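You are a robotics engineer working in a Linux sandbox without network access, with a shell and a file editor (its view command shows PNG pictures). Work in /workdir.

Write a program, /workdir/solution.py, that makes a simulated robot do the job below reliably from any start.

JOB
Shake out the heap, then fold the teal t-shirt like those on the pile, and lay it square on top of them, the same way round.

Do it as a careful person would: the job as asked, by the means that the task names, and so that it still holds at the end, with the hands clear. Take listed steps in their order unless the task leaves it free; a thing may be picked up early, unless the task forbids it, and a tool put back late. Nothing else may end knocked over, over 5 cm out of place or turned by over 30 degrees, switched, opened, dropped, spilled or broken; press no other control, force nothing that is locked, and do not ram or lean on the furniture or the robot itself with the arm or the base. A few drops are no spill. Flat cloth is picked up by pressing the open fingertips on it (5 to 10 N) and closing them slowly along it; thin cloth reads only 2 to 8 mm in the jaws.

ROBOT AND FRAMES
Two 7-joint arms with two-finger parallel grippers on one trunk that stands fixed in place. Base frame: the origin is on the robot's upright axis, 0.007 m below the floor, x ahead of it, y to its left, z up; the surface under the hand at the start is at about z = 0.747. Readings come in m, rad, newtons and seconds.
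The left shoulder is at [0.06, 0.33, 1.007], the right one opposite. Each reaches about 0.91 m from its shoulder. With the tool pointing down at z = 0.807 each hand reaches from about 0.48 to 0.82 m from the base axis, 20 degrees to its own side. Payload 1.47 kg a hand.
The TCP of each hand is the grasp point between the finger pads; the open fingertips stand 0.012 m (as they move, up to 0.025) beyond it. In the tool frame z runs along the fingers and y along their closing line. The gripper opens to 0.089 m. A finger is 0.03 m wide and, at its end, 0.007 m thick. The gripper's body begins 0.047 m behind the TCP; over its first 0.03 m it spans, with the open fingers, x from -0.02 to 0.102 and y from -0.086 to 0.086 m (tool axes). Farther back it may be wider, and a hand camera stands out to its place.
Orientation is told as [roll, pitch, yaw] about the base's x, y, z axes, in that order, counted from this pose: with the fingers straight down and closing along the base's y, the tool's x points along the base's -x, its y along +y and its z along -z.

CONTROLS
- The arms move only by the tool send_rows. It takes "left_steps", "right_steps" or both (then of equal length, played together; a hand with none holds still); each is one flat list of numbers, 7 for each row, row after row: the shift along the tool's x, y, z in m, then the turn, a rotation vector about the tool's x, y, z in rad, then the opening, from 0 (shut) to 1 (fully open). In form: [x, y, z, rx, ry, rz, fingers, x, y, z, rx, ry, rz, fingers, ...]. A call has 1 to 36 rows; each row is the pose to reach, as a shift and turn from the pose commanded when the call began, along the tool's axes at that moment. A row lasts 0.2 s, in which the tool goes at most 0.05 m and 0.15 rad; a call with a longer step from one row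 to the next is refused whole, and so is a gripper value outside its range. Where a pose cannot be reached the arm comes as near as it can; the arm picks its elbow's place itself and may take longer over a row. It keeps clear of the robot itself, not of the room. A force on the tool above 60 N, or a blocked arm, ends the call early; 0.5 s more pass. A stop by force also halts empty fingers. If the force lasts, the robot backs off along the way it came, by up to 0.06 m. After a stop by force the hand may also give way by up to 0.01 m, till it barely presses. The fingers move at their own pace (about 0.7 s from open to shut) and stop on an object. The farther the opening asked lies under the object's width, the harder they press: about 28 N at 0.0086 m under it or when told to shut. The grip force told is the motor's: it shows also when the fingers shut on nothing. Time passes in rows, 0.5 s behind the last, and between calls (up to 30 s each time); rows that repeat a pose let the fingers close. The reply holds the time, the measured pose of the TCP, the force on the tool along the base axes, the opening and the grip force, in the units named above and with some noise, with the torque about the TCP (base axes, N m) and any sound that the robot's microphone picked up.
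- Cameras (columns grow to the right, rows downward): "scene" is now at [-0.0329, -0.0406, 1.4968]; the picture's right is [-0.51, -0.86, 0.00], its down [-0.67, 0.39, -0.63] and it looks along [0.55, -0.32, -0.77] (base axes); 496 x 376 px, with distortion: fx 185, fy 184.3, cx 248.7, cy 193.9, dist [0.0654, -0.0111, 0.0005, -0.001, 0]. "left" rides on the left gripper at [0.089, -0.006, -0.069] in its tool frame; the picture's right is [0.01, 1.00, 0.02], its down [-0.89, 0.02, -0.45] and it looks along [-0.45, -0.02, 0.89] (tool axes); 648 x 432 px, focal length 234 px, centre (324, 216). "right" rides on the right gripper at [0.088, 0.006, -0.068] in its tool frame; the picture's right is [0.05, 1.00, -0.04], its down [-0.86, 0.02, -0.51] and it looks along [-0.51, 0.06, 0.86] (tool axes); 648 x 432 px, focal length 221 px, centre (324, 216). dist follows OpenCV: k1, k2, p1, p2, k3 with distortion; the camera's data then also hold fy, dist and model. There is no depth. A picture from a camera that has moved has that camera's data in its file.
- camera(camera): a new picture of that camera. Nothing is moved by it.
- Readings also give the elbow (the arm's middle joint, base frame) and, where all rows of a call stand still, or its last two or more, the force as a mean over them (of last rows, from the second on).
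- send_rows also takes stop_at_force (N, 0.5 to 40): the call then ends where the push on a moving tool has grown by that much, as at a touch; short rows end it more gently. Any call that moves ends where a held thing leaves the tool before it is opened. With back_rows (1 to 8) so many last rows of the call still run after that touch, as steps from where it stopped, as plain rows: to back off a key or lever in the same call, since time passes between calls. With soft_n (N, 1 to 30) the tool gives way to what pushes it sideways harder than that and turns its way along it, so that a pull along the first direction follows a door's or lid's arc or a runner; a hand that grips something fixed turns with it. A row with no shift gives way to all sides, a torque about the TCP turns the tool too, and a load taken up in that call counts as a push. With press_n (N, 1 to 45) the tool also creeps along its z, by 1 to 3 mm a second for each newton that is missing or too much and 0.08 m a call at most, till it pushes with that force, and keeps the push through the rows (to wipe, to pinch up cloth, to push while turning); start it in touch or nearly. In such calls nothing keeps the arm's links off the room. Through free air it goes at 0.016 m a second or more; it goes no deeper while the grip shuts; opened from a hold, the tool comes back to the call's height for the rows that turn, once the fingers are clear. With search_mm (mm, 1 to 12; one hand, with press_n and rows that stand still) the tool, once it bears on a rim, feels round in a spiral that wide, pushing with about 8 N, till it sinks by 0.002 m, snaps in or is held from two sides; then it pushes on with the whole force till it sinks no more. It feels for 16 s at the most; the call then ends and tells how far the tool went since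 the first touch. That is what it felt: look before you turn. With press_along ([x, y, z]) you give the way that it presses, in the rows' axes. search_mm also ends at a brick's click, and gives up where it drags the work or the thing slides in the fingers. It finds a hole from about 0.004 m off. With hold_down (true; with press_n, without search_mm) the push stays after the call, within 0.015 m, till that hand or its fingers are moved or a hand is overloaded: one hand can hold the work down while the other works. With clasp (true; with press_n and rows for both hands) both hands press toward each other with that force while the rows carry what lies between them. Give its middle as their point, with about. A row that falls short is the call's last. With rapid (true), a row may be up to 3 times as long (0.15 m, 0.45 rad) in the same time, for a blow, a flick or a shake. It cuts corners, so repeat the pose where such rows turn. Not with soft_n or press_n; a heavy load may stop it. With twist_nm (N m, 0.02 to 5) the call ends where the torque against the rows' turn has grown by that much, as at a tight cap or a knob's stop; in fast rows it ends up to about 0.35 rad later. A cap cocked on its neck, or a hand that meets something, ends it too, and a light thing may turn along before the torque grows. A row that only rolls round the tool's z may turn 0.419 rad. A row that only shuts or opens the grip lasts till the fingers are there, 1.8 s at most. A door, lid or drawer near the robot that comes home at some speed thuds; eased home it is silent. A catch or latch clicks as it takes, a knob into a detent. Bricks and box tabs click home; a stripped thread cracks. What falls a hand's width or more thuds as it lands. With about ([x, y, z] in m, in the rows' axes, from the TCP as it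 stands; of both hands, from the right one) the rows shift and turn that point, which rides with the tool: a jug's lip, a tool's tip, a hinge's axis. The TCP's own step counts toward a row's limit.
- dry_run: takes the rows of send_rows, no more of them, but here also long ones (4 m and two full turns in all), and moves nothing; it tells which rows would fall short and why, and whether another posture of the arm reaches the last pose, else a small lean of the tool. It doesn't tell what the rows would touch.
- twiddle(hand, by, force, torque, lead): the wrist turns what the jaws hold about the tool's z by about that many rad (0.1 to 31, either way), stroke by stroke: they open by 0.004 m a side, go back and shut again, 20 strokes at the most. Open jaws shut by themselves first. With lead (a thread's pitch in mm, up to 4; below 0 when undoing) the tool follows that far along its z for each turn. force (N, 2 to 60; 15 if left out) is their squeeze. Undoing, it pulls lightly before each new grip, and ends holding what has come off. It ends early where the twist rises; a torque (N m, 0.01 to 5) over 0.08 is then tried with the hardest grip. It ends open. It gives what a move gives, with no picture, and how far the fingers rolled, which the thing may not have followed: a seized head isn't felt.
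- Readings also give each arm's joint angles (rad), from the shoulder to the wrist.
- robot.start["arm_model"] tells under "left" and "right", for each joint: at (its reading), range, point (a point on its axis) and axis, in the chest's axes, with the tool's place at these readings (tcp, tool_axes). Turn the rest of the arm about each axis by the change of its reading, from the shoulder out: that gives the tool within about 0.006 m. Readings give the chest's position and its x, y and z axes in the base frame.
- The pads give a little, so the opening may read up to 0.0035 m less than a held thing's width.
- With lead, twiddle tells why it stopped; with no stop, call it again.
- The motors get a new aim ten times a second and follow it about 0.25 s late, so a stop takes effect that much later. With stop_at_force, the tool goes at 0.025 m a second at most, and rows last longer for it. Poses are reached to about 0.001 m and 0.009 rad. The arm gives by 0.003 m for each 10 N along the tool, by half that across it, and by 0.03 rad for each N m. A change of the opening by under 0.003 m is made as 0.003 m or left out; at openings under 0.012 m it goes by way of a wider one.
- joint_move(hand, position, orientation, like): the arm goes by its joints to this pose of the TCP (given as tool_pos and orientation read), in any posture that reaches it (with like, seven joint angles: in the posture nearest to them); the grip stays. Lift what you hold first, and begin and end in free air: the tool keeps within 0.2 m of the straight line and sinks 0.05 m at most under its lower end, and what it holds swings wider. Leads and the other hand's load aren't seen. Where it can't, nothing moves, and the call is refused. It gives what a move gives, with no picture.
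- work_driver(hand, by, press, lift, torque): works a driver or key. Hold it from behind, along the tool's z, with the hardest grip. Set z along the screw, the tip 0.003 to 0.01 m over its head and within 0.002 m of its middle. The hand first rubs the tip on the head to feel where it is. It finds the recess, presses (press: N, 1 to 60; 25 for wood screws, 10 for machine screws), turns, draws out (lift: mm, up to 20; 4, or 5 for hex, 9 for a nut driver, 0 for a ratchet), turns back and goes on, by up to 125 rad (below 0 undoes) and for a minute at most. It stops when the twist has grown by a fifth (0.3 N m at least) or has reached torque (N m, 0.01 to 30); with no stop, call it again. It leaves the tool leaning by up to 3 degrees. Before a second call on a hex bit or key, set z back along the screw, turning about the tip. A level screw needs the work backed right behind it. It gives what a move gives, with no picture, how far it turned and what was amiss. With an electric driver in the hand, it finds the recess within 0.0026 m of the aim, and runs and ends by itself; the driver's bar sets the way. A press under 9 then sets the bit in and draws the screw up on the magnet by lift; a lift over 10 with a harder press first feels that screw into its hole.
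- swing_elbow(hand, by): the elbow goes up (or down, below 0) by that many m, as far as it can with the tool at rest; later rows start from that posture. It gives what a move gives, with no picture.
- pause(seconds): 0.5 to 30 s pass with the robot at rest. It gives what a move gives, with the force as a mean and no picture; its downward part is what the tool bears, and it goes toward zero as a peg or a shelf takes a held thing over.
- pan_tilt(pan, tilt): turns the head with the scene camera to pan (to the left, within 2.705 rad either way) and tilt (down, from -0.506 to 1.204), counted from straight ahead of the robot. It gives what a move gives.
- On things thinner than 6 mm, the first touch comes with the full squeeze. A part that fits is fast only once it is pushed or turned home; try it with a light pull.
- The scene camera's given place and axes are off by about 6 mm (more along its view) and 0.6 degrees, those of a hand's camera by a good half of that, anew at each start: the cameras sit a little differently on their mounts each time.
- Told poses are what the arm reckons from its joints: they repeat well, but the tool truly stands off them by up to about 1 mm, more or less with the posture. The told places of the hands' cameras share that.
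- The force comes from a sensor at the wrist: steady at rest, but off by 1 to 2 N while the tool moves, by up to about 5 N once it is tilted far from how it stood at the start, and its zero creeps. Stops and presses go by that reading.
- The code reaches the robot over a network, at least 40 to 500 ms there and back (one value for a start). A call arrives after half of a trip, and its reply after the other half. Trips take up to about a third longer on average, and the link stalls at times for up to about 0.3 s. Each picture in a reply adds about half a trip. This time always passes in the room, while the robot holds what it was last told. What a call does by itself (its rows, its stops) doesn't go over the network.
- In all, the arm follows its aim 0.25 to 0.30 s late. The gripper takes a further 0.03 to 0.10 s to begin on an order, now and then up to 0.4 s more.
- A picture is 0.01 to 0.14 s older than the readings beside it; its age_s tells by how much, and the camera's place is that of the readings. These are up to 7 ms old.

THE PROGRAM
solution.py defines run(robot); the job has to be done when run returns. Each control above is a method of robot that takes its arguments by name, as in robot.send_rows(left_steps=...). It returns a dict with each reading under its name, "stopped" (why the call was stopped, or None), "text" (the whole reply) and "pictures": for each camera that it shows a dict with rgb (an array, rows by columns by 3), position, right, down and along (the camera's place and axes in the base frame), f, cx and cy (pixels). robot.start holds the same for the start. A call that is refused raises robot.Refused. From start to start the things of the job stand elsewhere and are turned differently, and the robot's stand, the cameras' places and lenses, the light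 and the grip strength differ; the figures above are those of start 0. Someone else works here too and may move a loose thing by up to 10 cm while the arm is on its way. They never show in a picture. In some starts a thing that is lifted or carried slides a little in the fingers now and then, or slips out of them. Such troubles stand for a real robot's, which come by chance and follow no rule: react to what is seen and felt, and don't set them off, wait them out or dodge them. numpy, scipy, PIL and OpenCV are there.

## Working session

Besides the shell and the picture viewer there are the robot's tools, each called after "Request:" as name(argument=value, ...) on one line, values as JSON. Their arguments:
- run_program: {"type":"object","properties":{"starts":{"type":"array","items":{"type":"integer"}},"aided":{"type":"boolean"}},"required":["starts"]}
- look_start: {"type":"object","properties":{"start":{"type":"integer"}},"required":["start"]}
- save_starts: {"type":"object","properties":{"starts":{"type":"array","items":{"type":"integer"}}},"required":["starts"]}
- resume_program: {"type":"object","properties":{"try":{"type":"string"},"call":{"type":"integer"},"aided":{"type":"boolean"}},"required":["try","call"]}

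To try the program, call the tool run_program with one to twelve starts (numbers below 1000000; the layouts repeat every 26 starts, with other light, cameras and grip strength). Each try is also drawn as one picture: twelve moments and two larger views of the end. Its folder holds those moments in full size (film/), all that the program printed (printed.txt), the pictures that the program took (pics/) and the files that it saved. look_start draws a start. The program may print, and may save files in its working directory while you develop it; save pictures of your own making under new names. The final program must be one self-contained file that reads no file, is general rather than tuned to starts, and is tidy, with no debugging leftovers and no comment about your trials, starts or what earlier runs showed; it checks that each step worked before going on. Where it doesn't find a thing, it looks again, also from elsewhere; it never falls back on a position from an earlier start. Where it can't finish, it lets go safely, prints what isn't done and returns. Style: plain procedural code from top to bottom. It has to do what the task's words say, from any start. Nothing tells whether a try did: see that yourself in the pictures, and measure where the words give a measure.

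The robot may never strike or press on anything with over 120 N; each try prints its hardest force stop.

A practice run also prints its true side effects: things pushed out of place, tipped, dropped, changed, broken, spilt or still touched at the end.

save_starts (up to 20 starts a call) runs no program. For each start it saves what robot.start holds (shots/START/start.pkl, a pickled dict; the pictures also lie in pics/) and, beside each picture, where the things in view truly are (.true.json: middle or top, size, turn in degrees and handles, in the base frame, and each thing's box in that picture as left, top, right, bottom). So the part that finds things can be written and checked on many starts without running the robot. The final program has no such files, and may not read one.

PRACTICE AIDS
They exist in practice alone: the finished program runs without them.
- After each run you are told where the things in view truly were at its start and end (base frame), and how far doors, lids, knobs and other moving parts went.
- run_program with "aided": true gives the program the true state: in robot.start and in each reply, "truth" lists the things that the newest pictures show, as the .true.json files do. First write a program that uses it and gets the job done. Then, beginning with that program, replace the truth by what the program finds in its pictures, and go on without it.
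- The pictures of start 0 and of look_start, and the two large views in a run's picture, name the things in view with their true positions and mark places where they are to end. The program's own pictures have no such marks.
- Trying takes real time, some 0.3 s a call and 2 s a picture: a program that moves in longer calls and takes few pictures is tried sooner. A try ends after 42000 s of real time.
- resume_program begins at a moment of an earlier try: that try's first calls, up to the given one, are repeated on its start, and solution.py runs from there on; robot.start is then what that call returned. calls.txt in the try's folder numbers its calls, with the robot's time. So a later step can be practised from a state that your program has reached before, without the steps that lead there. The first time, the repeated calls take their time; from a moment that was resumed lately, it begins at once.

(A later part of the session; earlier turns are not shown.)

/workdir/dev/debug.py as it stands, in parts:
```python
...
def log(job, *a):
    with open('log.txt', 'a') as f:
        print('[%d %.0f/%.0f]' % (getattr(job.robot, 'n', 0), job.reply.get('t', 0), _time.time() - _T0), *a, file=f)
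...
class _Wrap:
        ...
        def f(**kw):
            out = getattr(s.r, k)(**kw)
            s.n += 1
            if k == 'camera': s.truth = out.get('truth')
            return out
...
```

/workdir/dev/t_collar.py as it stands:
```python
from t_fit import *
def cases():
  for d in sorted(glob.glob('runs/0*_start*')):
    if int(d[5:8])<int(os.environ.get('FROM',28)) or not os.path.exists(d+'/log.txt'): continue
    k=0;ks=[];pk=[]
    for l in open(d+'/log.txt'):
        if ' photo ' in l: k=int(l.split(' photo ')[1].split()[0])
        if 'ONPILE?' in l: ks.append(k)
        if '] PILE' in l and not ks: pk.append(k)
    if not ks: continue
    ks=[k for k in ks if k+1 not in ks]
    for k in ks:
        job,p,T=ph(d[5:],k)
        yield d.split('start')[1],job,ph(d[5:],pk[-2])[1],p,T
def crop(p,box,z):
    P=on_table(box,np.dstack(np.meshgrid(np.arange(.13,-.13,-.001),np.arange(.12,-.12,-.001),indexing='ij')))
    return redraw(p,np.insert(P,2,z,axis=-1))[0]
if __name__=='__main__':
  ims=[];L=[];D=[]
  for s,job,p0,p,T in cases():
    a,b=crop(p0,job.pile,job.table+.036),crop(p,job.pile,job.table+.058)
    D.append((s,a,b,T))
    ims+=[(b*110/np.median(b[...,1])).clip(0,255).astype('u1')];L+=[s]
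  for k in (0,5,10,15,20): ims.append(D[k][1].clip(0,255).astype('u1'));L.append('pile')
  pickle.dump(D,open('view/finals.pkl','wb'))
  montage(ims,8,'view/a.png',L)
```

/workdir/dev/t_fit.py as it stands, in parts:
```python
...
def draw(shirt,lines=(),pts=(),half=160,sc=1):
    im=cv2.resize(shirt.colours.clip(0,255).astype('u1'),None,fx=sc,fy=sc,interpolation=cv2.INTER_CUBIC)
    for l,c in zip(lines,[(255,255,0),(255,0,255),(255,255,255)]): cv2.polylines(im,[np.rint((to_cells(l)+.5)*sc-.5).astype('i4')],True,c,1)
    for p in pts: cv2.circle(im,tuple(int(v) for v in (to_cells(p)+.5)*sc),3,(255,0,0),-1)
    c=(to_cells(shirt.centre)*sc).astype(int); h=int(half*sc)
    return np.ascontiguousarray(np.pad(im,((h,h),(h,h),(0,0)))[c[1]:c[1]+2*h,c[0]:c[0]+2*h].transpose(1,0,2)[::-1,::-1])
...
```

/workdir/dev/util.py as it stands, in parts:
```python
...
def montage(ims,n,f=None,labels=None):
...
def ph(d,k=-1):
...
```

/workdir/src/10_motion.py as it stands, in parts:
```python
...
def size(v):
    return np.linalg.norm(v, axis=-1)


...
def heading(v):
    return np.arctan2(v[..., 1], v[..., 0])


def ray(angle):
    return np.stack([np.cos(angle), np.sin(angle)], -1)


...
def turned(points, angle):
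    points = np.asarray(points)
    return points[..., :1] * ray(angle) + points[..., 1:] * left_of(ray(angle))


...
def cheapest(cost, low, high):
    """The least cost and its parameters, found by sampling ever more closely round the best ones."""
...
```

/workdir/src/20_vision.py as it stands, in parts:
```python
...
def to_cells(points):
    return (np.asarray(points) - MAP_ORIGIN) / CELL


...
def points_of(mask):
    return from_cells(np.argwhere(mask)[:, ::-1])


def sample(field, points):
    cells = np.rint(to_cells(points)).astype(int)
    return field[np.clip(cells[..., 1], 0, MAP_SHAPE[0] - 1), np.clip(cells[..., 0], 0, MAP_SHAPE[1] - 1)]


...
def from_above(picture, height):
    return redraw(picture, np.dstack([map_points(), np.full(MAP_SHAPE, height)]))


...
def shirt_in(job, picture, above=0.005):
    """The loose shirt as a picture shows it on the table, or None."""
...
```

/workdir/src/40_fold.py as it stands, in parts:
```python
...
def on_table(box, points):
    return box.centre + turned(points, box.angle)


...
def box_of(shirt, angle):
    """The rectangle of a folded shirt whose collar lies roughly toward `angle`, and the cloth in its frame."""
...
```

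View /workdir/view/a.png

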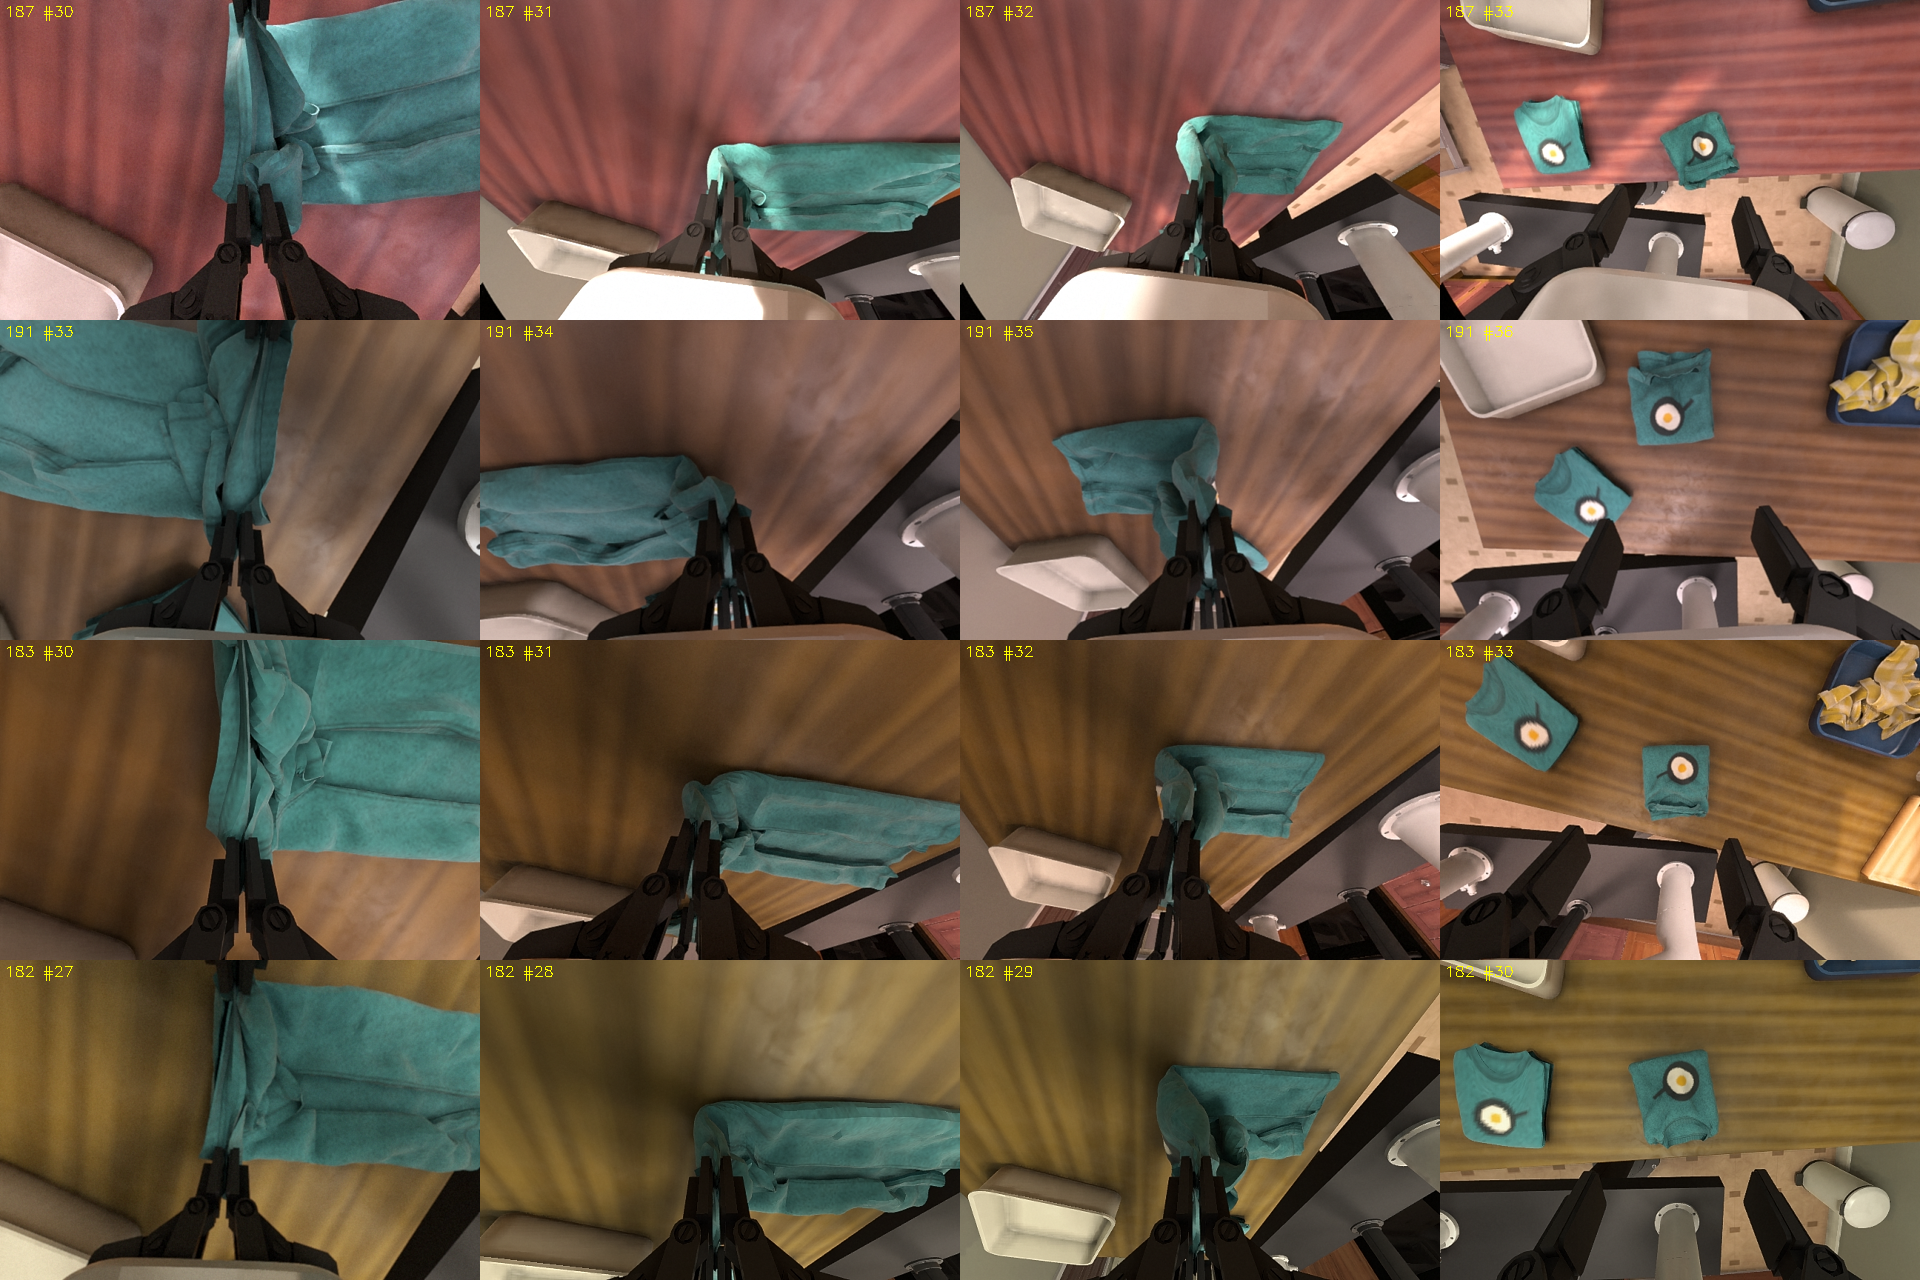

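```bash
cd /workdir && python3 - <<'E'
s=open('dev/t_collar.py').read()
a=s.index('    k=0;ks'); b=s.index('def crop')
s=s[:a]+'''    k=0;ks=[];pk=[];tog=False
    for l in open(d+'/log.txt'):
        if ' photo ' in l: k=int(l.split(' photo ')[1].split()[0])
        if 'ONPILE?' in l: ks.append(k)
        if 'TOGETHER' in l: tog=True
        if '] PILE' in l and k<9: pk.append(k)
    if not tog or not pk: continue
    ks=[k for k in ks if k+1 not in ks] or [k]
    for k in ks:
        job,p,T=ph(d[5:],k)
        if T and size(np.array(T['centre'][:2])-job.pile.centre)>.06: continue
        yield d.split('start')[1],job,ph(d[5:],pk[-1])[1],p,T
'''+s[b:].replace('(0,5,10,15,20)','(0,5,10)')
open('dev/t_collar.py','w').write(s)
E
python3 dev/t_collar.py && echo ok
```

```text
ok
```

View /workdir/view/a.png

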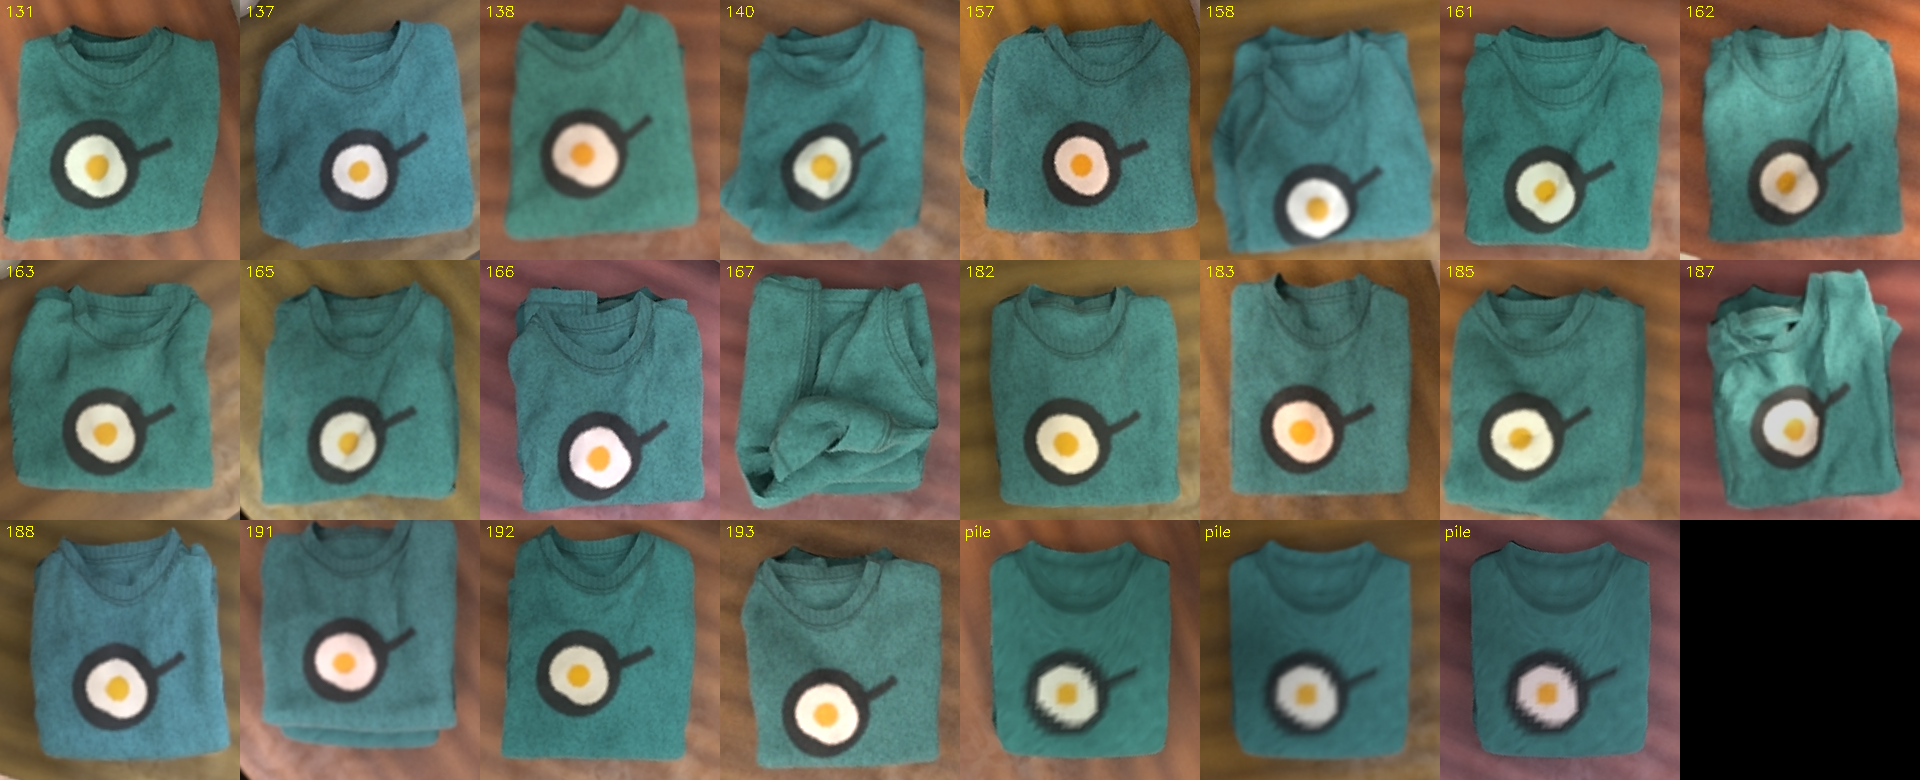

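```bash
cd /workdir && cat > dev/t_collar2.py <<'E'
from t_collar import *
def collar_score(colours, box):
    light = np.log(colours[..., 1] + 5)
    seam = np.clip(cv2.GaussianBlur(light, (0, 0), 2) - cv2.GaussianBlur(light, (0, 0), 0.6), -CL, CL)
    def arcs(p):
        return on_table(box, p[:, None, :2] + turned(p[:, None, 2:4] * ((1, 0) - ray(np.linspace(-1.2, 1.2, 40))), p[:, 4:]))
    def cost(p):
        return -sample(seam, arcs(p)).mean(1)
    c,p=cheapest(cost, (0.015, -0.025, 0.04, 0.036, -0.25), (0.08, 0.025, 0.065, 0.062, 0.25))
    return -c/CL,p,arcs(p[None])[0]
def collar_score2(colours, box):
    light = cv2.GaussianBlur(np.log(colours[..., 1] + 5), (0, 0), 0.6)
    def arcs(p,wider=0):
        bow = ray(np.linspace(-1.2, 1.2, 40))
        return on_table(box, p[:, None, :2] + turned(p[:, None, 2:4] * ((1, 0) - bow) - wider*bow, p[:, 4:]))
    def cost(p):
        a,b,c=(sample(light, arcs(p,w)) for w in (-.005,0,.005))
        return -np.clip((np.minimum(a,c)-b)/CL,-1,1).mean(1)
    c,p=cheapest(cost, (0.015, -0.025, 0.04, 0.036, -0.25), (0.08, 0.025, 0.065, 0.062, 0.25))
    return -c,p,arcs(p[None])[0]
CL=0.03
R=[]
def add(s,colours,box):
    sc,p,arc=collar_score2(colours,box)
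    im=draw(SimpleNamespace(colours=colours*1.3,centre=box.centre),[],[],65,1.6)
    c=(to_cells(box.centre)*1.6).astype(int)
    for q in arc[::5]:
        v=(to_cells(q)+.5)*1.6-c+104; cv2.circle(im,(int(207-v[1]),int(207-v[0])),1,(255,0,0),-1)
    R.append((sc,s+' %.2f %.2f'%(sc,collar_score(colours,box)[0]),im))
for s,job,p0,p,T in cases():
    add(s,from_above(p,job.table+.058)[0],job.pile)
for d in sorted(glob.glob('runs/03[0-9]_start*')):
    if not os.path.exists(d+'/log.txt'): continue
    L=open(d+'/log.txt').read().split('\n')
    for i in [i for i,l in enumerate(L) if '] HALVE' in l]:
        ks=[int(l.split(' photo ')[1].split()[0]) for l in L[i:] if ' photo ' in l]
        job,p,T=ph(d[5:],ks[0]); sh=shirt_in(job,p,0.014)
        if not sh.print.any(): continue
        b=box_of(sh,heading(np.array(T['neck'][:2])-points_of(sh.print).mean(0)))
        add('p'+d.split('start')[1],sh.colours,b)
R.sort(key=lambda r:r[0])
montage([r[2] for r in R],9,'view/a.png',[r[1] for r in R])
E
python3 dev/t_collar2.py && echo ok
```

```text
Traceback (most recent call last):
  File "/workdir/dev/t_collar2.py", line 37, in <module>
    job,p,T=ph(d[5:],ks[0]); sh=shirt_in(job,p,0.014)
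                     ~~^^^
IndexError: list index out of range
```

View /workdir/view/a.png

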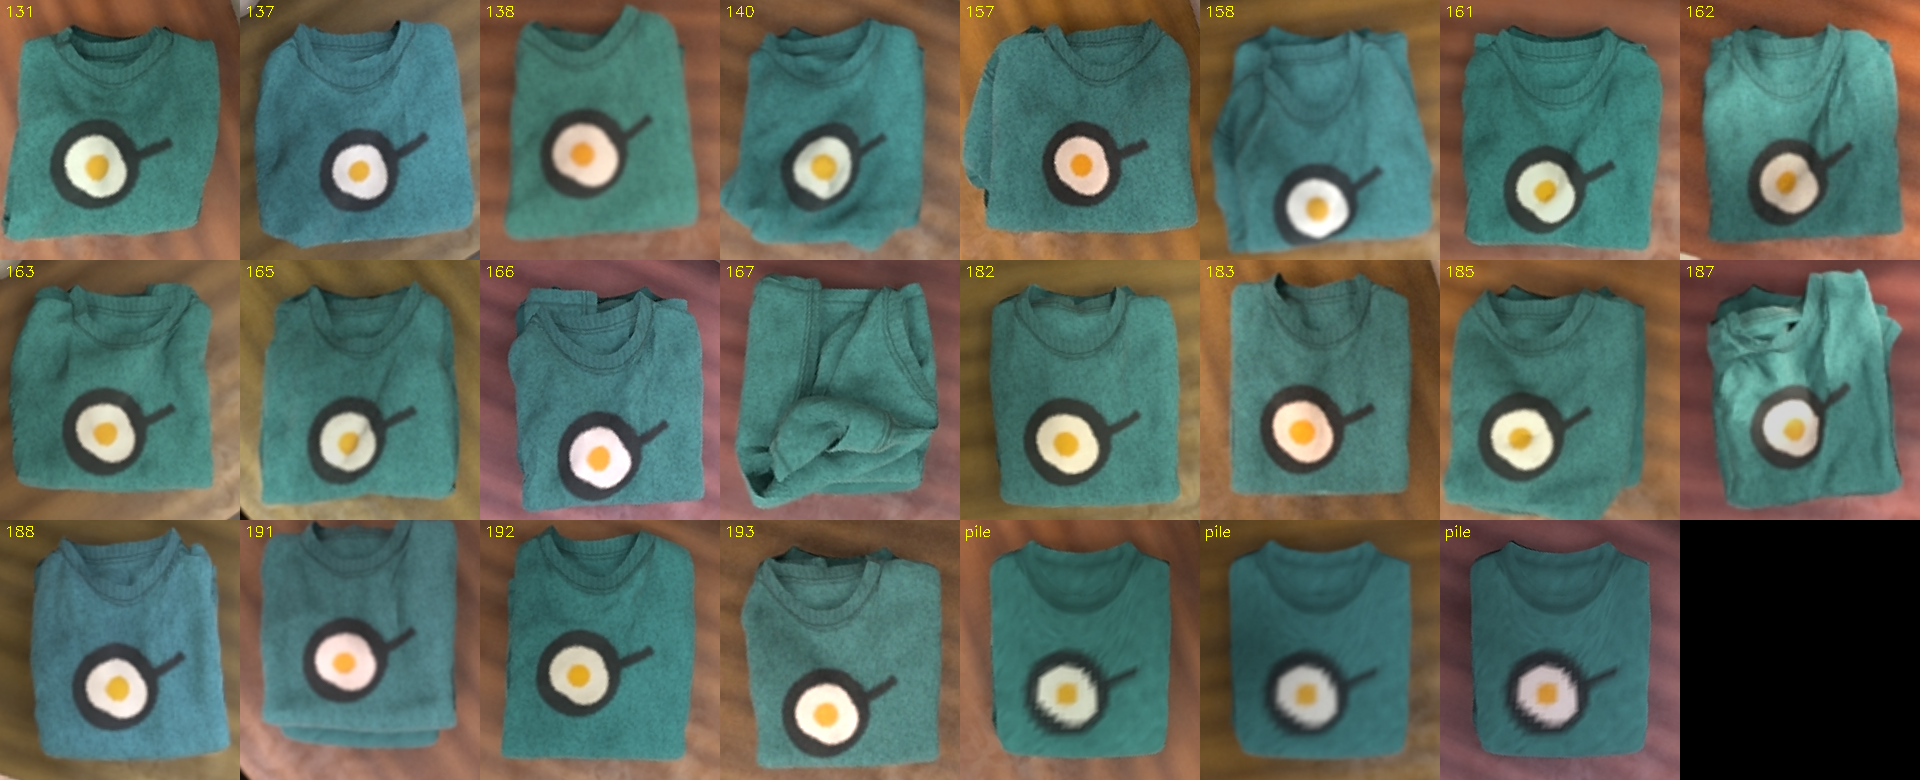

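```bash
cd /workdir && sed -i 's/^        job,p,T=ph(d\[5:\],ks\[0\]); sh=/        if not ks: continue\n&/' dev/t_collar2.py && rm view/a.png && python3 dev/t_collar2.py && echo ok
```

```text
ok
```

View /workdir/view/a.png

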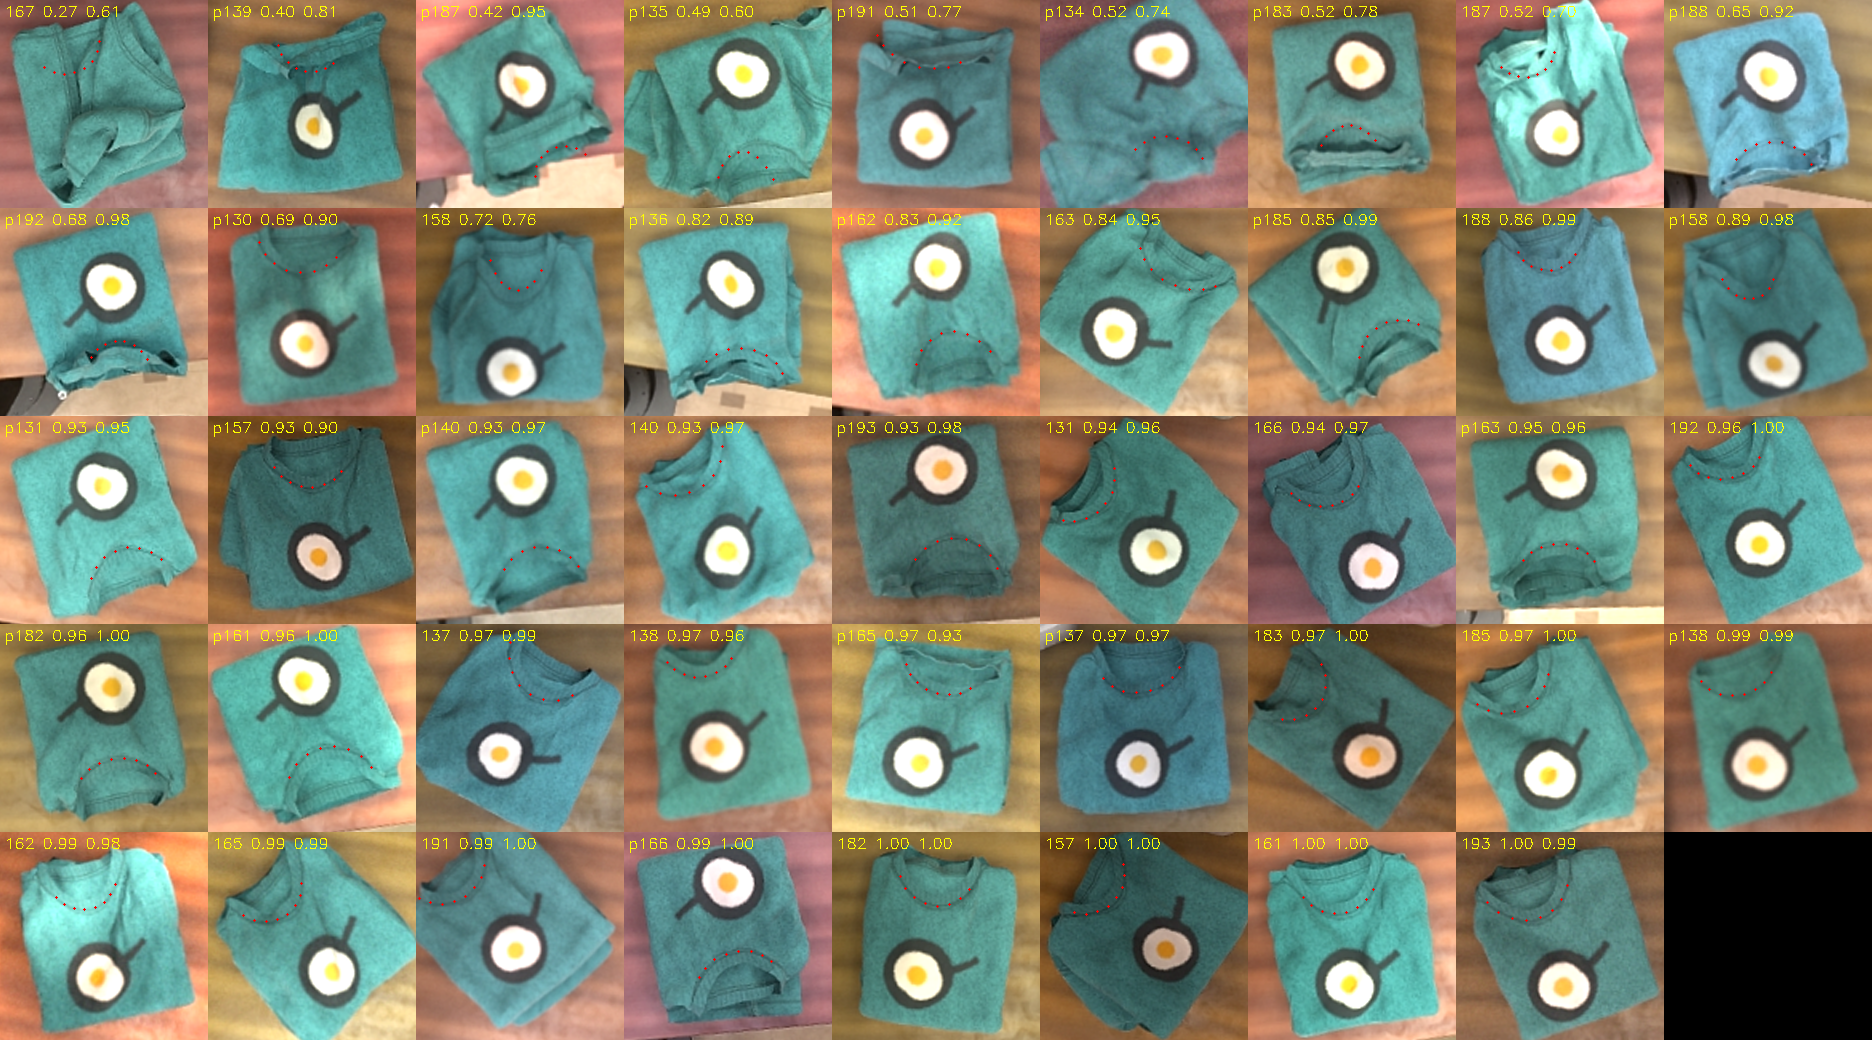

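```bash
cd /workdir && cat > dev/t_pat.py <<'E'
from t_fit import *
for d in sorted(glob.glob('runs/%s_start*'%sys.argv[1])):
    k=0;ks=[];st=[]
    for l in open(d+'/log.txt'):
        if ' photo ' in l: k=int(l.split(' photo ')[1].split()[0])
        if 'ONPILE?' in l: ks.append(k)
        if 'BEFOREPAT' in l: st=[k,k+1]
    for nm,kk in (('strip',st),('pile',ks)):
      for k in kk:
        job,p,T=ph(d[5:],k)
        print(d[14:],nm,k,'top %.0f'%(1000*(T['top_z']-job.table)),'mid %.0f'%(1000*(T['centre'][2]-job.table)),{a:b for a,b in T.items() if a in('size','lies_open','thickness','yaw_deg')})
print(T)
E
python3 dev/t_pat.py 033
```

```text
182 pile 36 top 73 mid 51 {'lies_open': 0.27}
182 pile 37 top 68 mid 50 {'lies_open': 0.27}
183 strip 28 top 43 mid 9 {'lies_open': 0.5}
183 strip 29 top 35 mid 8 {'lies_open': 0.51}
183 pile 39 top 76 mid 51 {'lies_open': 0.27}
183 pile 40 top 72 mid 50 {'lies_open': 0.27}
185 strip 29 top 42 mid 9 {'lies_open': 0.48}
185 strip 30 top 39 mid 9 {'lies_open': 0.49}
185 pile 41 top 85 mid 53 {'lies_open': 0.28}
185 pile 42 top 77 mid 49 {'lies_open': 0.29}
187 strip 26 top 39 mid 7 {'lies_open': 0.49}
187 strip 27 top 37 mid 6 {'lies_open': 0.49}
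187 pile 39 top 84 mid 49 {'lies_open': 0.26}
187 pile 40 top 77 mid 47 {'lies_open': 0.26}
188 pile 36 top 75 mid 52 {'lies_open': 0.27}
188 pile 37 top 71 mid 50 {'lies_open': 0.28}
189 strip 23 top 52 mid 9 {'lies_open': 0.48}
189 strip 24 top 52 mid 8 {'lies_open': 0.49}
191 strip 30 top 36 mid 10 {'lies_open': 0.5}
191 strip 31 top 35 mid 9 {'lies_open': 0.5}
191 pile 41 top 80 mid 53 {'lies_open': 0.28}
191 pile 42 top 72 mid 50 {'lies_open': 0.28}
192 pile 39 top 74 mid 51 {'lies_open': 0.29}
192 pile 40 top 66 mid 49 {'lies_open': 0.3}
193 strip 29 top 39 mid 8 {'lies_open': 0.48}
193 strip 30 top 28 mid 7 {'lies_open': 0.49}
193 pile 43 top 72 mid 51 {'lies_open': 0.27}
193 pile 44 top 66 mid 50 {'lies_open': 0.27}
{'name': 'teal t-shirt', 'centre': [0.409, -0.075, 0.79], 'corners': [[0.293, -0.025, 0.793], [0.353, -0.192, 0.781], [0.535, -0.132, 0.798], [0.493, 0.032, 0.801]], 'top_z': 0.806, 'own_corners': [[0.508, -0.012, 0.795], [0.508, -0.06, 0.792], [0.445, -0.036, 0.788], [0.327, -0.07, 0.793]], 'lies_open': 0.27, 'neck': [0.501, -0.022, 0.796]}
```

```bash
cd /workdir && MARK=1 python3 dev/seq.py 1.3 5 0.27 033_start185:21,29,30,31,34,35,36,37,40,41 ; sed -n '/NEAT/,$p' runs/033_start185/log.txt | cut -c1-230 | grep -v -E "MOVED|UP|photo|joint" | head -60
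```

```text
[148 462/4595] NEAT? [0.386 0.275 0.297 0.398] 0.4112806504429537 0.17480401534965956
[149 469/4607]  mv l [ 0.699 -0.135  0.769 -1.051  0.179 -0.446] F[0.3, 0.1, 0.3] g52.9:0 r [ 0.767 -0.259  0.764 -1.054  0.014 -0.095] F[0.3, -0.2, 0.3] g51.8:0  
[150 472/4659]  mv l [ 0.68  -0.153  0.764 -1.058  0.179 -0.453] F[2.5, 1.2, 7.5] g4.3:28 r [ 0.747 -0.272  0.762 -1.052  0.026 -0.088] F[2.2, 1.1, 6.5] g3.6:28 {'press_n': 7} 
[151 474/4711]  mv l [ 0.613 -0.189  0.824 -1.054  0.141 -0.27 ] F[0.3, 0.0, -0.5] g4.0:28 r [ 0.679 -0.304  0.823 -1.057 -0.062  0.096] F[0.5, -0.1, -0.6] g3.6:28  
[154 478/4785]  mv l [ 0.616 -0.191  0.916 -1.026  0.169 -0.269] F[-0.1, 0.0, -0.5] g4.0:28 r [ 0.684 -0.306  0.914 -1.032 -0.062  0.103] F[0.1, -0.3, -0.8] g3.6:28  
[155 478/4787] HALVE 1 0.09 0.09421944024268541 [ 0.751 -0.104  0.819 -0.224] [ 0.487 -0.27   0.561 -0.386]
[156 481/4848]  mv l [ 0.491 -0.27   0.777 -1.002  0.17  -0.266] F[0.1, -0.1, 3.3] g4.0:28 r [ 0.564 -0.382  0.773 -0.999 -0.058  0.094] F[0.8, -0.2, 0.5] g3.6:28  
[157 484/4906]  mv l [ 0.431 -0.305  0.844 -1.002  0.171 -0.268] F[0.2, -0.2, 0.1] g29.5:0 r [ 0.504 -0.419  0.844 -0.997 -0.056  0.092] F[0.4, -0.2, -0.7] g29.5:0  
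[158 489/4922]  mv l [ 0.382  0.499  1.123  0.488 -0.003 -0.001] F[0.1, 0.1, -0.2] g88.9:0  
[160 495/4927]  mv r [ 0.526 -0.283  1.1   -0.001  0.253  0.004] F[0.5, -0.1, -0.5] g86.8:0  
[161 495/4928] AIM 331.82260170296183 130.0453674229151 [ 0.539 -0.3  ] -2.488151597202162 0.20292436071161946 0.18619167692555155 [-0.059  0.016  0.927  0.061  0.033] [0.083 0.001 0.062]
[162 502/4956]  mv l [ 0.571 -0.233  0.774 -1.992 -0.185 -0.52 ] F[-0.3, 0.0, -0.1] g48.2:0 r [ 0.513 -0.362  0.769 -1.997  0.046  0.098] F[0.5, -0.4, 0.5] g49.0:0  
[163 504/4997]  mv l [ 0.567 -0.237  0.768 -1.998 -0.196 -0.515] F[0.7, 1.2, 3.2] g48.2:0 r [ 0.512 -0.36   0.765 -2.     0.055  0.103] F[0.0, -1.1, 3.2] g49.0:0 {'press_n': 4} 
[164 508/5078]  mv l [ 0.448 -0.229  0.765 -1.066  0.147 -0.262] F[1.9, -0.3, 5.4] g49.0:0 r [ 0.513 -0.343  0.765 -1.07  -0.046  0.098] F[0.5, -2.0, 3.7] g49.0:0 {'press_n': 4} 
[165 510/5109]  mv l [ 0.446 -0.228  0.889 -1.067  0.141 -0.259] F[0.0, 0.0, 0.0] g48.2:0 r [ 0.513 -0.342  0.891 -1.07  -0.051  0.097] F[0.0, -0.5, -0.7] g49.0:0  
[166 515/5114]  mv l [ 0.382  0.499  1.119  0.481  0.004 -0.004] F[-0.1, 0.2, -0.4] g86.8:0  
[168 520/5118]  mv r [ 0.409 -0.281  1.099  0.006  0.258 -0.003] F[0.3, -0.7, -0.4] g88.9:0  
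[169 520/5119] AIM 128.69474584274133 0.2391325094046392 [ 0.479 -0.284] -1.5497800508560273 0.20639265845529575 0.18585069218035438 [ 0.027 -0.025  1.523  0.036 -0.058] [0.083 0.008 0.12 ]
[170 528/5144]  mv l [ 0.539 -0.242  0.773 -2.597  0.174 -0.074] F[-2.3, 8.8, 3.2] g49.0:0 r [ 0.427 -0.323  0.769 -2.593  0.091  0.098] F[2.4, -9.3, 0.4] g49.0:0  
[171 530/5175]  mv l [ 0.539 -0.241  0.771 -2.59   0.176 -0.069] F[-3.7, 18.0, 2.7] g49.3:0 r [ 0.428 -0.323  0.767 -2.587  0.094  0.097] F[2.1, -19.3, 3.9] g49.0:1 {'press_n': 4} 
[172 535/5262]  mv l [ 0.464 -0.264  0.763 -1.055  0.17  -0.23 ] F[-4.4, -5.0, 2.8] g50.4:1 r [ 0.541 -0.355  0.775 -1.041 -0.07   0.062] F[5.6, 5.2, 4.0] g49.0:0 {'press_n': 4} 
[173 537/5278]  mv l [ 0.461 -0.26   0.884 -1.062  0.158 -0.22 ] F[-6.6, -8.0, -5.3] g49.0:0 r [ 0.54  -0.355  0.893 -1.042 -0.074  0.057] F[6.6, 7.0, 4.2] g49.0:0  
[174 542/5282]  mv l [ 0.358  0.51   1.101  0.531 -0.    -0.033] F[-0.2, -0.2, -0.3] g88.6:0  
[176 547/5286]  mv r [ 0.435 -0.309  1.099  0.002  0.261  0.   ] F[0.5, -1.0, -0.5] g87.5:0  
[178 549/5289] AIM 0.47249098242025656 0.016255860545085293 [ 0.499 -0.329] -0.06694006684271647 0.21063101501064208 0.18468756940185638 [-0.018  0.021  0.339 -0.065 -0.057] [0.303 0.092 0.017]
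[178 549/5289] NEAT? [0.265 0.196 0.277 0.62 ] 0.21063101501064208 0.18468756940185638
[178 549/5289] PRINT? [-0.003  0.011]
[179 556/5305]  mv l [ 0.589 -0.254  0.768 -1.656 -0.182 -0.821] F[0.0, 0.1, 0.2] g56.9:0 r [ 0.581 -0.407  0.768 -1.658 -0.142  0.111] F[0.0, -0.9, -0.4] g54.4:0  
[180 559/5375]  mv l [ 0.567 -0.261  0.763 -1.656 -0.172 -0.836] F[1.7, -0.4, 8.0] g4.0:28 r [ 0.556 -0.403  0.764 -1.646 -0.132  0.108] F[2.7, -1.2, 7.5] g4.7:28 {'press_n': 7} 
[181 561/5421]  mv l [ 0.489 -0.256  0.823 -1.658 -0.03  -0.265] F[0.2, -0.2, -0.3] g3.6:28 r [ 0.478 -0.399  0.825 -1.663 -0.001  0.098] F[0.2, -0.6, -0.6] g4.3:28  
[184 566/5490]  mv l [ 0.492 -0.145  1.302 -1.567  0.281 -0.552] F[-0.3, 0.0, -0.6] g3.6:28 r [ 0.497 -0.292  1.3   -1.568  0.078  0.097] F[0.3, -0.9, -0.7] g4.3:28  
[185 566/5492] TOGETHER? 0.0416658301053896 0.034212 0.003424
[186 573/5600]  mv l [ 0.582  0.049  0.811 -1.114  0.121 -0.246] F[-0.8, 0.0, 0.2] g3.6:28 r [ 0.647 -0.075  0.811 -1.107 -0.036  0.093] F[0.0, -1.0, -0.2] g4.3:28  
[187 576/5631]  mv l [ 0.644  0.083  0.881 -1.113  0.124 -0.247] F[0.2, 0.3, 0.0] g29.5:0 r [ 0.709 -0.044  0.88  -1.108 -0.012  0.107] F[0.3, -0.9, -0.3] g29.9:0  
[188 581/5634]  mv l [ 0.38   0.499  1.12   0.488  0.001 -0.002] F[0.0, 0.3, -0.4] g88.9:0  
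[190 588/5639]  mv r [ 0.49  -0.04   1.101  0.004  0.258  0.001] F[0.5, -0.9, -0.3] g86.4:0  
[191 588/5639] PILE [ 0.542 -0.037] 0.3920682703897431 0.23379784852628716 0.19186564732352127 print [ 0.499 -0.03 ]
[191 588/5639] ONPILE? [0.03  0.029] [-0.003  0.026]
[192 593/5649]  mv r [ 0.642 -0.062  0.81   2.051  0.001 -0.002] F[0.6, -0.5, -0.3] g29.9:0  
[193 601/5693]  mv r [ 0.558 -0.042  0.835  2.051  0.001 -0.002] F[0.2, -1.0, -0.3] g29.9:0  
[194 609/5743]  mv r [ 0.477 -0.023  0.861  2.046 -0.003  0.001] F[0.2, -0.7, -0.4] g29.9:0  
[195 613/5747]  mv r [ 0.49  -0.041  1.099  0.002  0.255  0.002] F[0.1, -0.7, -0.3] g88.9:0  
[196 613/5748] PILE [ 0.54  -0.038] 0.4179570452400889 0.23264087927026617 0.19105187340235588 print [ 0.499 -0.031]
[196 613/5748] ONPILE? [0.03  0.028] [-0.004  0.025]
[197 617/5750]  mv r [ 0.418 -0.5    1.151 -0.44   0.008 -0.   ] F[0.2, -0.6, -0.5] g88.9:0  
```

View /workdir/view/a.png

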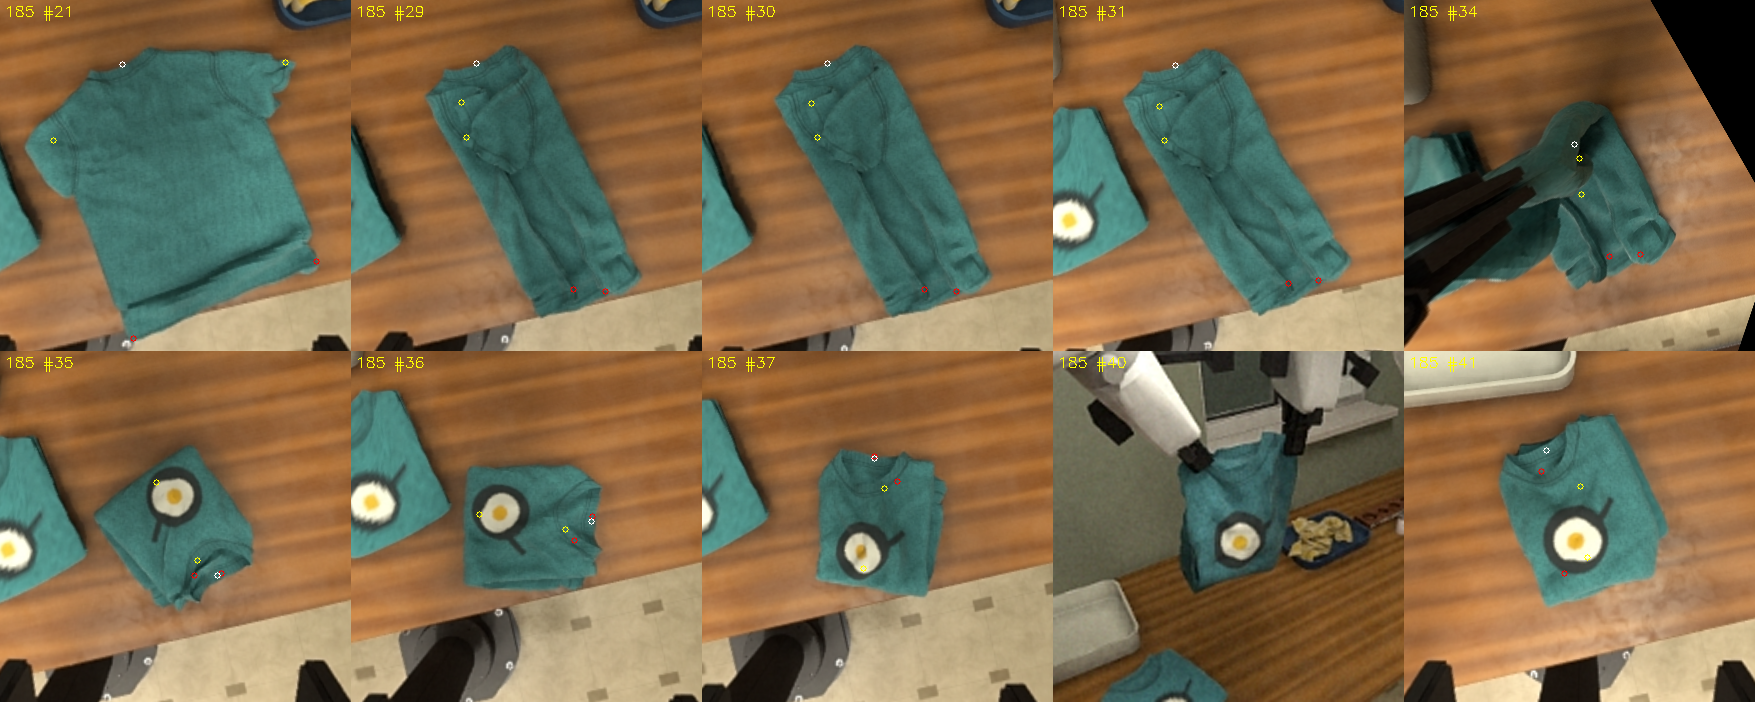

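```bash
cd /workdir && cat > dev/t_force.py <<'E'
from util import *
pat=re.compile(r'([lr]) \[([^\]]*)\] F\[([^\]]*)\]')
for d in sorted(glob.glob('runs/0*_start*')):
    if int(d[5:8])<int(sys.argv[1]) or not os.path.exists(d+'/log.txt'): continue
    for l in open(d+'/log.txt'):
        if ' mv ' not in l: continue
        m=pat.findall(l)
        P=[np.array(x[1].split(),float) for x in m]; F=[np.array(eval(x[2])) for x in m]
        press='press_n' in l or 'stop_at' in l
        if any(np.hypot(*f[:2])>(8.5 if press else 4.5) or abs(f[2])>(13 if press else 8) for f in F):
            print(d[5:],l.split(']')[0],' '.join('%s %s F%s'%(x[0],p.round(2),f) for x,p,f in zip(m,P,F)),'P' if press else '', 'span %.3f'%np.linalg.norm(P[0][:2]-P[1][:2]) if len(m)==2 else '')
E
python3 dev/t_force.py 30 | cut -c1-230
```

```text
030_start135 [172 513/4220 l [ 0.62 -0.16  0.8  -1.14  0.02 -0.35] F[-4.3  0.  15.1] r [ 0.68 -0.28  0.78 -1.14 -0.18  0.04] F[-0.1 -0.4  0.1]  span 0.131
030_start142 [13 32/33 r [ 0.42  0.16  1.03 -0.01  0.38  0.06] F[  2.3 -21.2  -6.3]  
030_start142 [14 33/35 l [ 0.4   0.25  1.12 -0.23  0.   -0.02] F[-1.3 26.7  8.8]  
032_start160 [36 101/695 r [ 0.4  -0.59  0.75 -0.97 -0.01  0.  ] F[-6.2 -2.1 -2.6]  
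032_start160 [50 139/729 r [ 0.41 -0.65  0.75 -2.01 -0.01  0.01] F[-5.5 -0.3 -1.3]  
032_start160 [58 159/748 r [ 0.42 -0.71  0.75 -0.75 -0.01  0.  ] F[-6.  -1.6 -1.7]  
032_start160 [66 179/767 r [ 0.42 -0.67  0.75 -2.1  -0.01  0.  ] F[-6.4 -1.  -1.6]  
032_start160 [90 237/826 r [ 0.43 -0.73  0.75 -0.76 -0.01  0.  ] F[-5.4 -1.5 -2.4]  
032_start160 [98 258/848 r [ 0.42 -0.68  0.75 -2.14 -0.01  0.  ] F[-6.8 -0.6 -1.3]  
032_start160 [106 278/868 r [ 0.43 -0.73  0.75 -0.74 -0.01 -0.  ] F[-6.6 -0.7 -1.5]  
032_start161 [118 354/2998 l [ 0.69 -0.22  0.79 -1.25  0.24 -0.79] F[-2.3 -5.  11.3] r [ 0.74 -0.36  0.78 -1.26 -0.1   0.08] F[-0.2 -0.4  0.1]  span 0.148
032_start161 [119 357/3046 l [ 0.67 -0.22  0.79 -1.27  0.24 -0.81] F[ 0.8  0.4 17.7] r [ 0.72 -0.37  0.77 -1.26 -0.1   0.08] F[1.5 0.3 7.1] P span 0.157
033_start182 [127 374/2931 l [ 0.47 -0.3   0.79 -2.74  0.17 -0.1 ] F[-1.6  8.6  2.1] r [ 0.34 -0.36  0.78 -2.73  0.06  0.07] F[ 1.8 -8.4 -0.7]  span 0.138
033_start182 [128 376/2986 l [ 0.47 -0.3   0.79 -2.75  0.17 -0.1 ] F[-4.3 18.1  1.5] r [ 0.34 -0.36  0.78 -2.74  0.06  0.07] F[  2.5 -18.3   3.9] P span 0.138
033_start182 [130 384/3153 l [ 0.34 -0.17  0.9  -1.06  0.17 -0.22] F[-6.2 -6.  -4. ] r [ 0.42 -0.26  0.91 -1.05 -0.06  0.06] F[6.2 6.2 3.9]  span 0.123
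033_start185 [170 528/5144 l [ 0.54 -0.24  0.77 -2.6   0.17 -0.07] F[-2.3  8.8  3.2] r [ 0.43 -0.32  0.77 -2.59  0.09  0.1 ] F[ 2.4 -9.3  0.4]  span 0.138
033_start185 [171 530/5175 l [ 0.54 -0.24  0.77 -2.59  0.18 -0.07] F[-3.7 18.   2.7] r [ 0.43 -0.32  0.77 -2.59  0.09  0.1 ] F[  2.1 -19.3   3.9] P span 0.138
033_start185 [173 537/5278 l [ 0.46 -0.26  0.88 -1.06  0.16 -0.22] F[-6.6 -8.  -5.3] r [ 0.54 -0.36  0.89 -1.04 -0.07  0.06] F[6.6 7.  4.2]  span 0.124
033_start189 [117 361/2894 l [ 0.64 -0.25  0.8  -1.48  0.08 -0.84] F[-3.1  0.7 13.8] r [ 0.66 -0.39  0.78 -1.48 -0.08  0.11] F[ 0.1  0.3 -0.1]  span 0.138
033_start189 [118 364/2964 l [ 0.62 -0.24  0.79 -1.48  0.04 -0.83] F[ 3.9 -1.9 15.4] r [ 0.63 -0.4   0.78 -1.48 -0.07  0.1 ] F[1.2 0.4 7.4] P span 0.155
033_start189 [123 384/3050 l [ 0.64 -0.25  0.79 -1.48  0.08 -0.83] F[-2.7  0.2 12. ] r [ 0.65 -0.4   0.78 -1.48 -0.08  0.11] F[0.  0.1 0.4]  span 0.141
033_start189 [129 407/3164 l [ 0.64 -0.26  0.8  -1.49  0.08 -0.8 ] F[-5.8  1.3 19. ] r [ 0.65 -0.39  0.78 -1.48 -0.08  0.1 ] F[0.1 0.  0. ]  span 0.138
```

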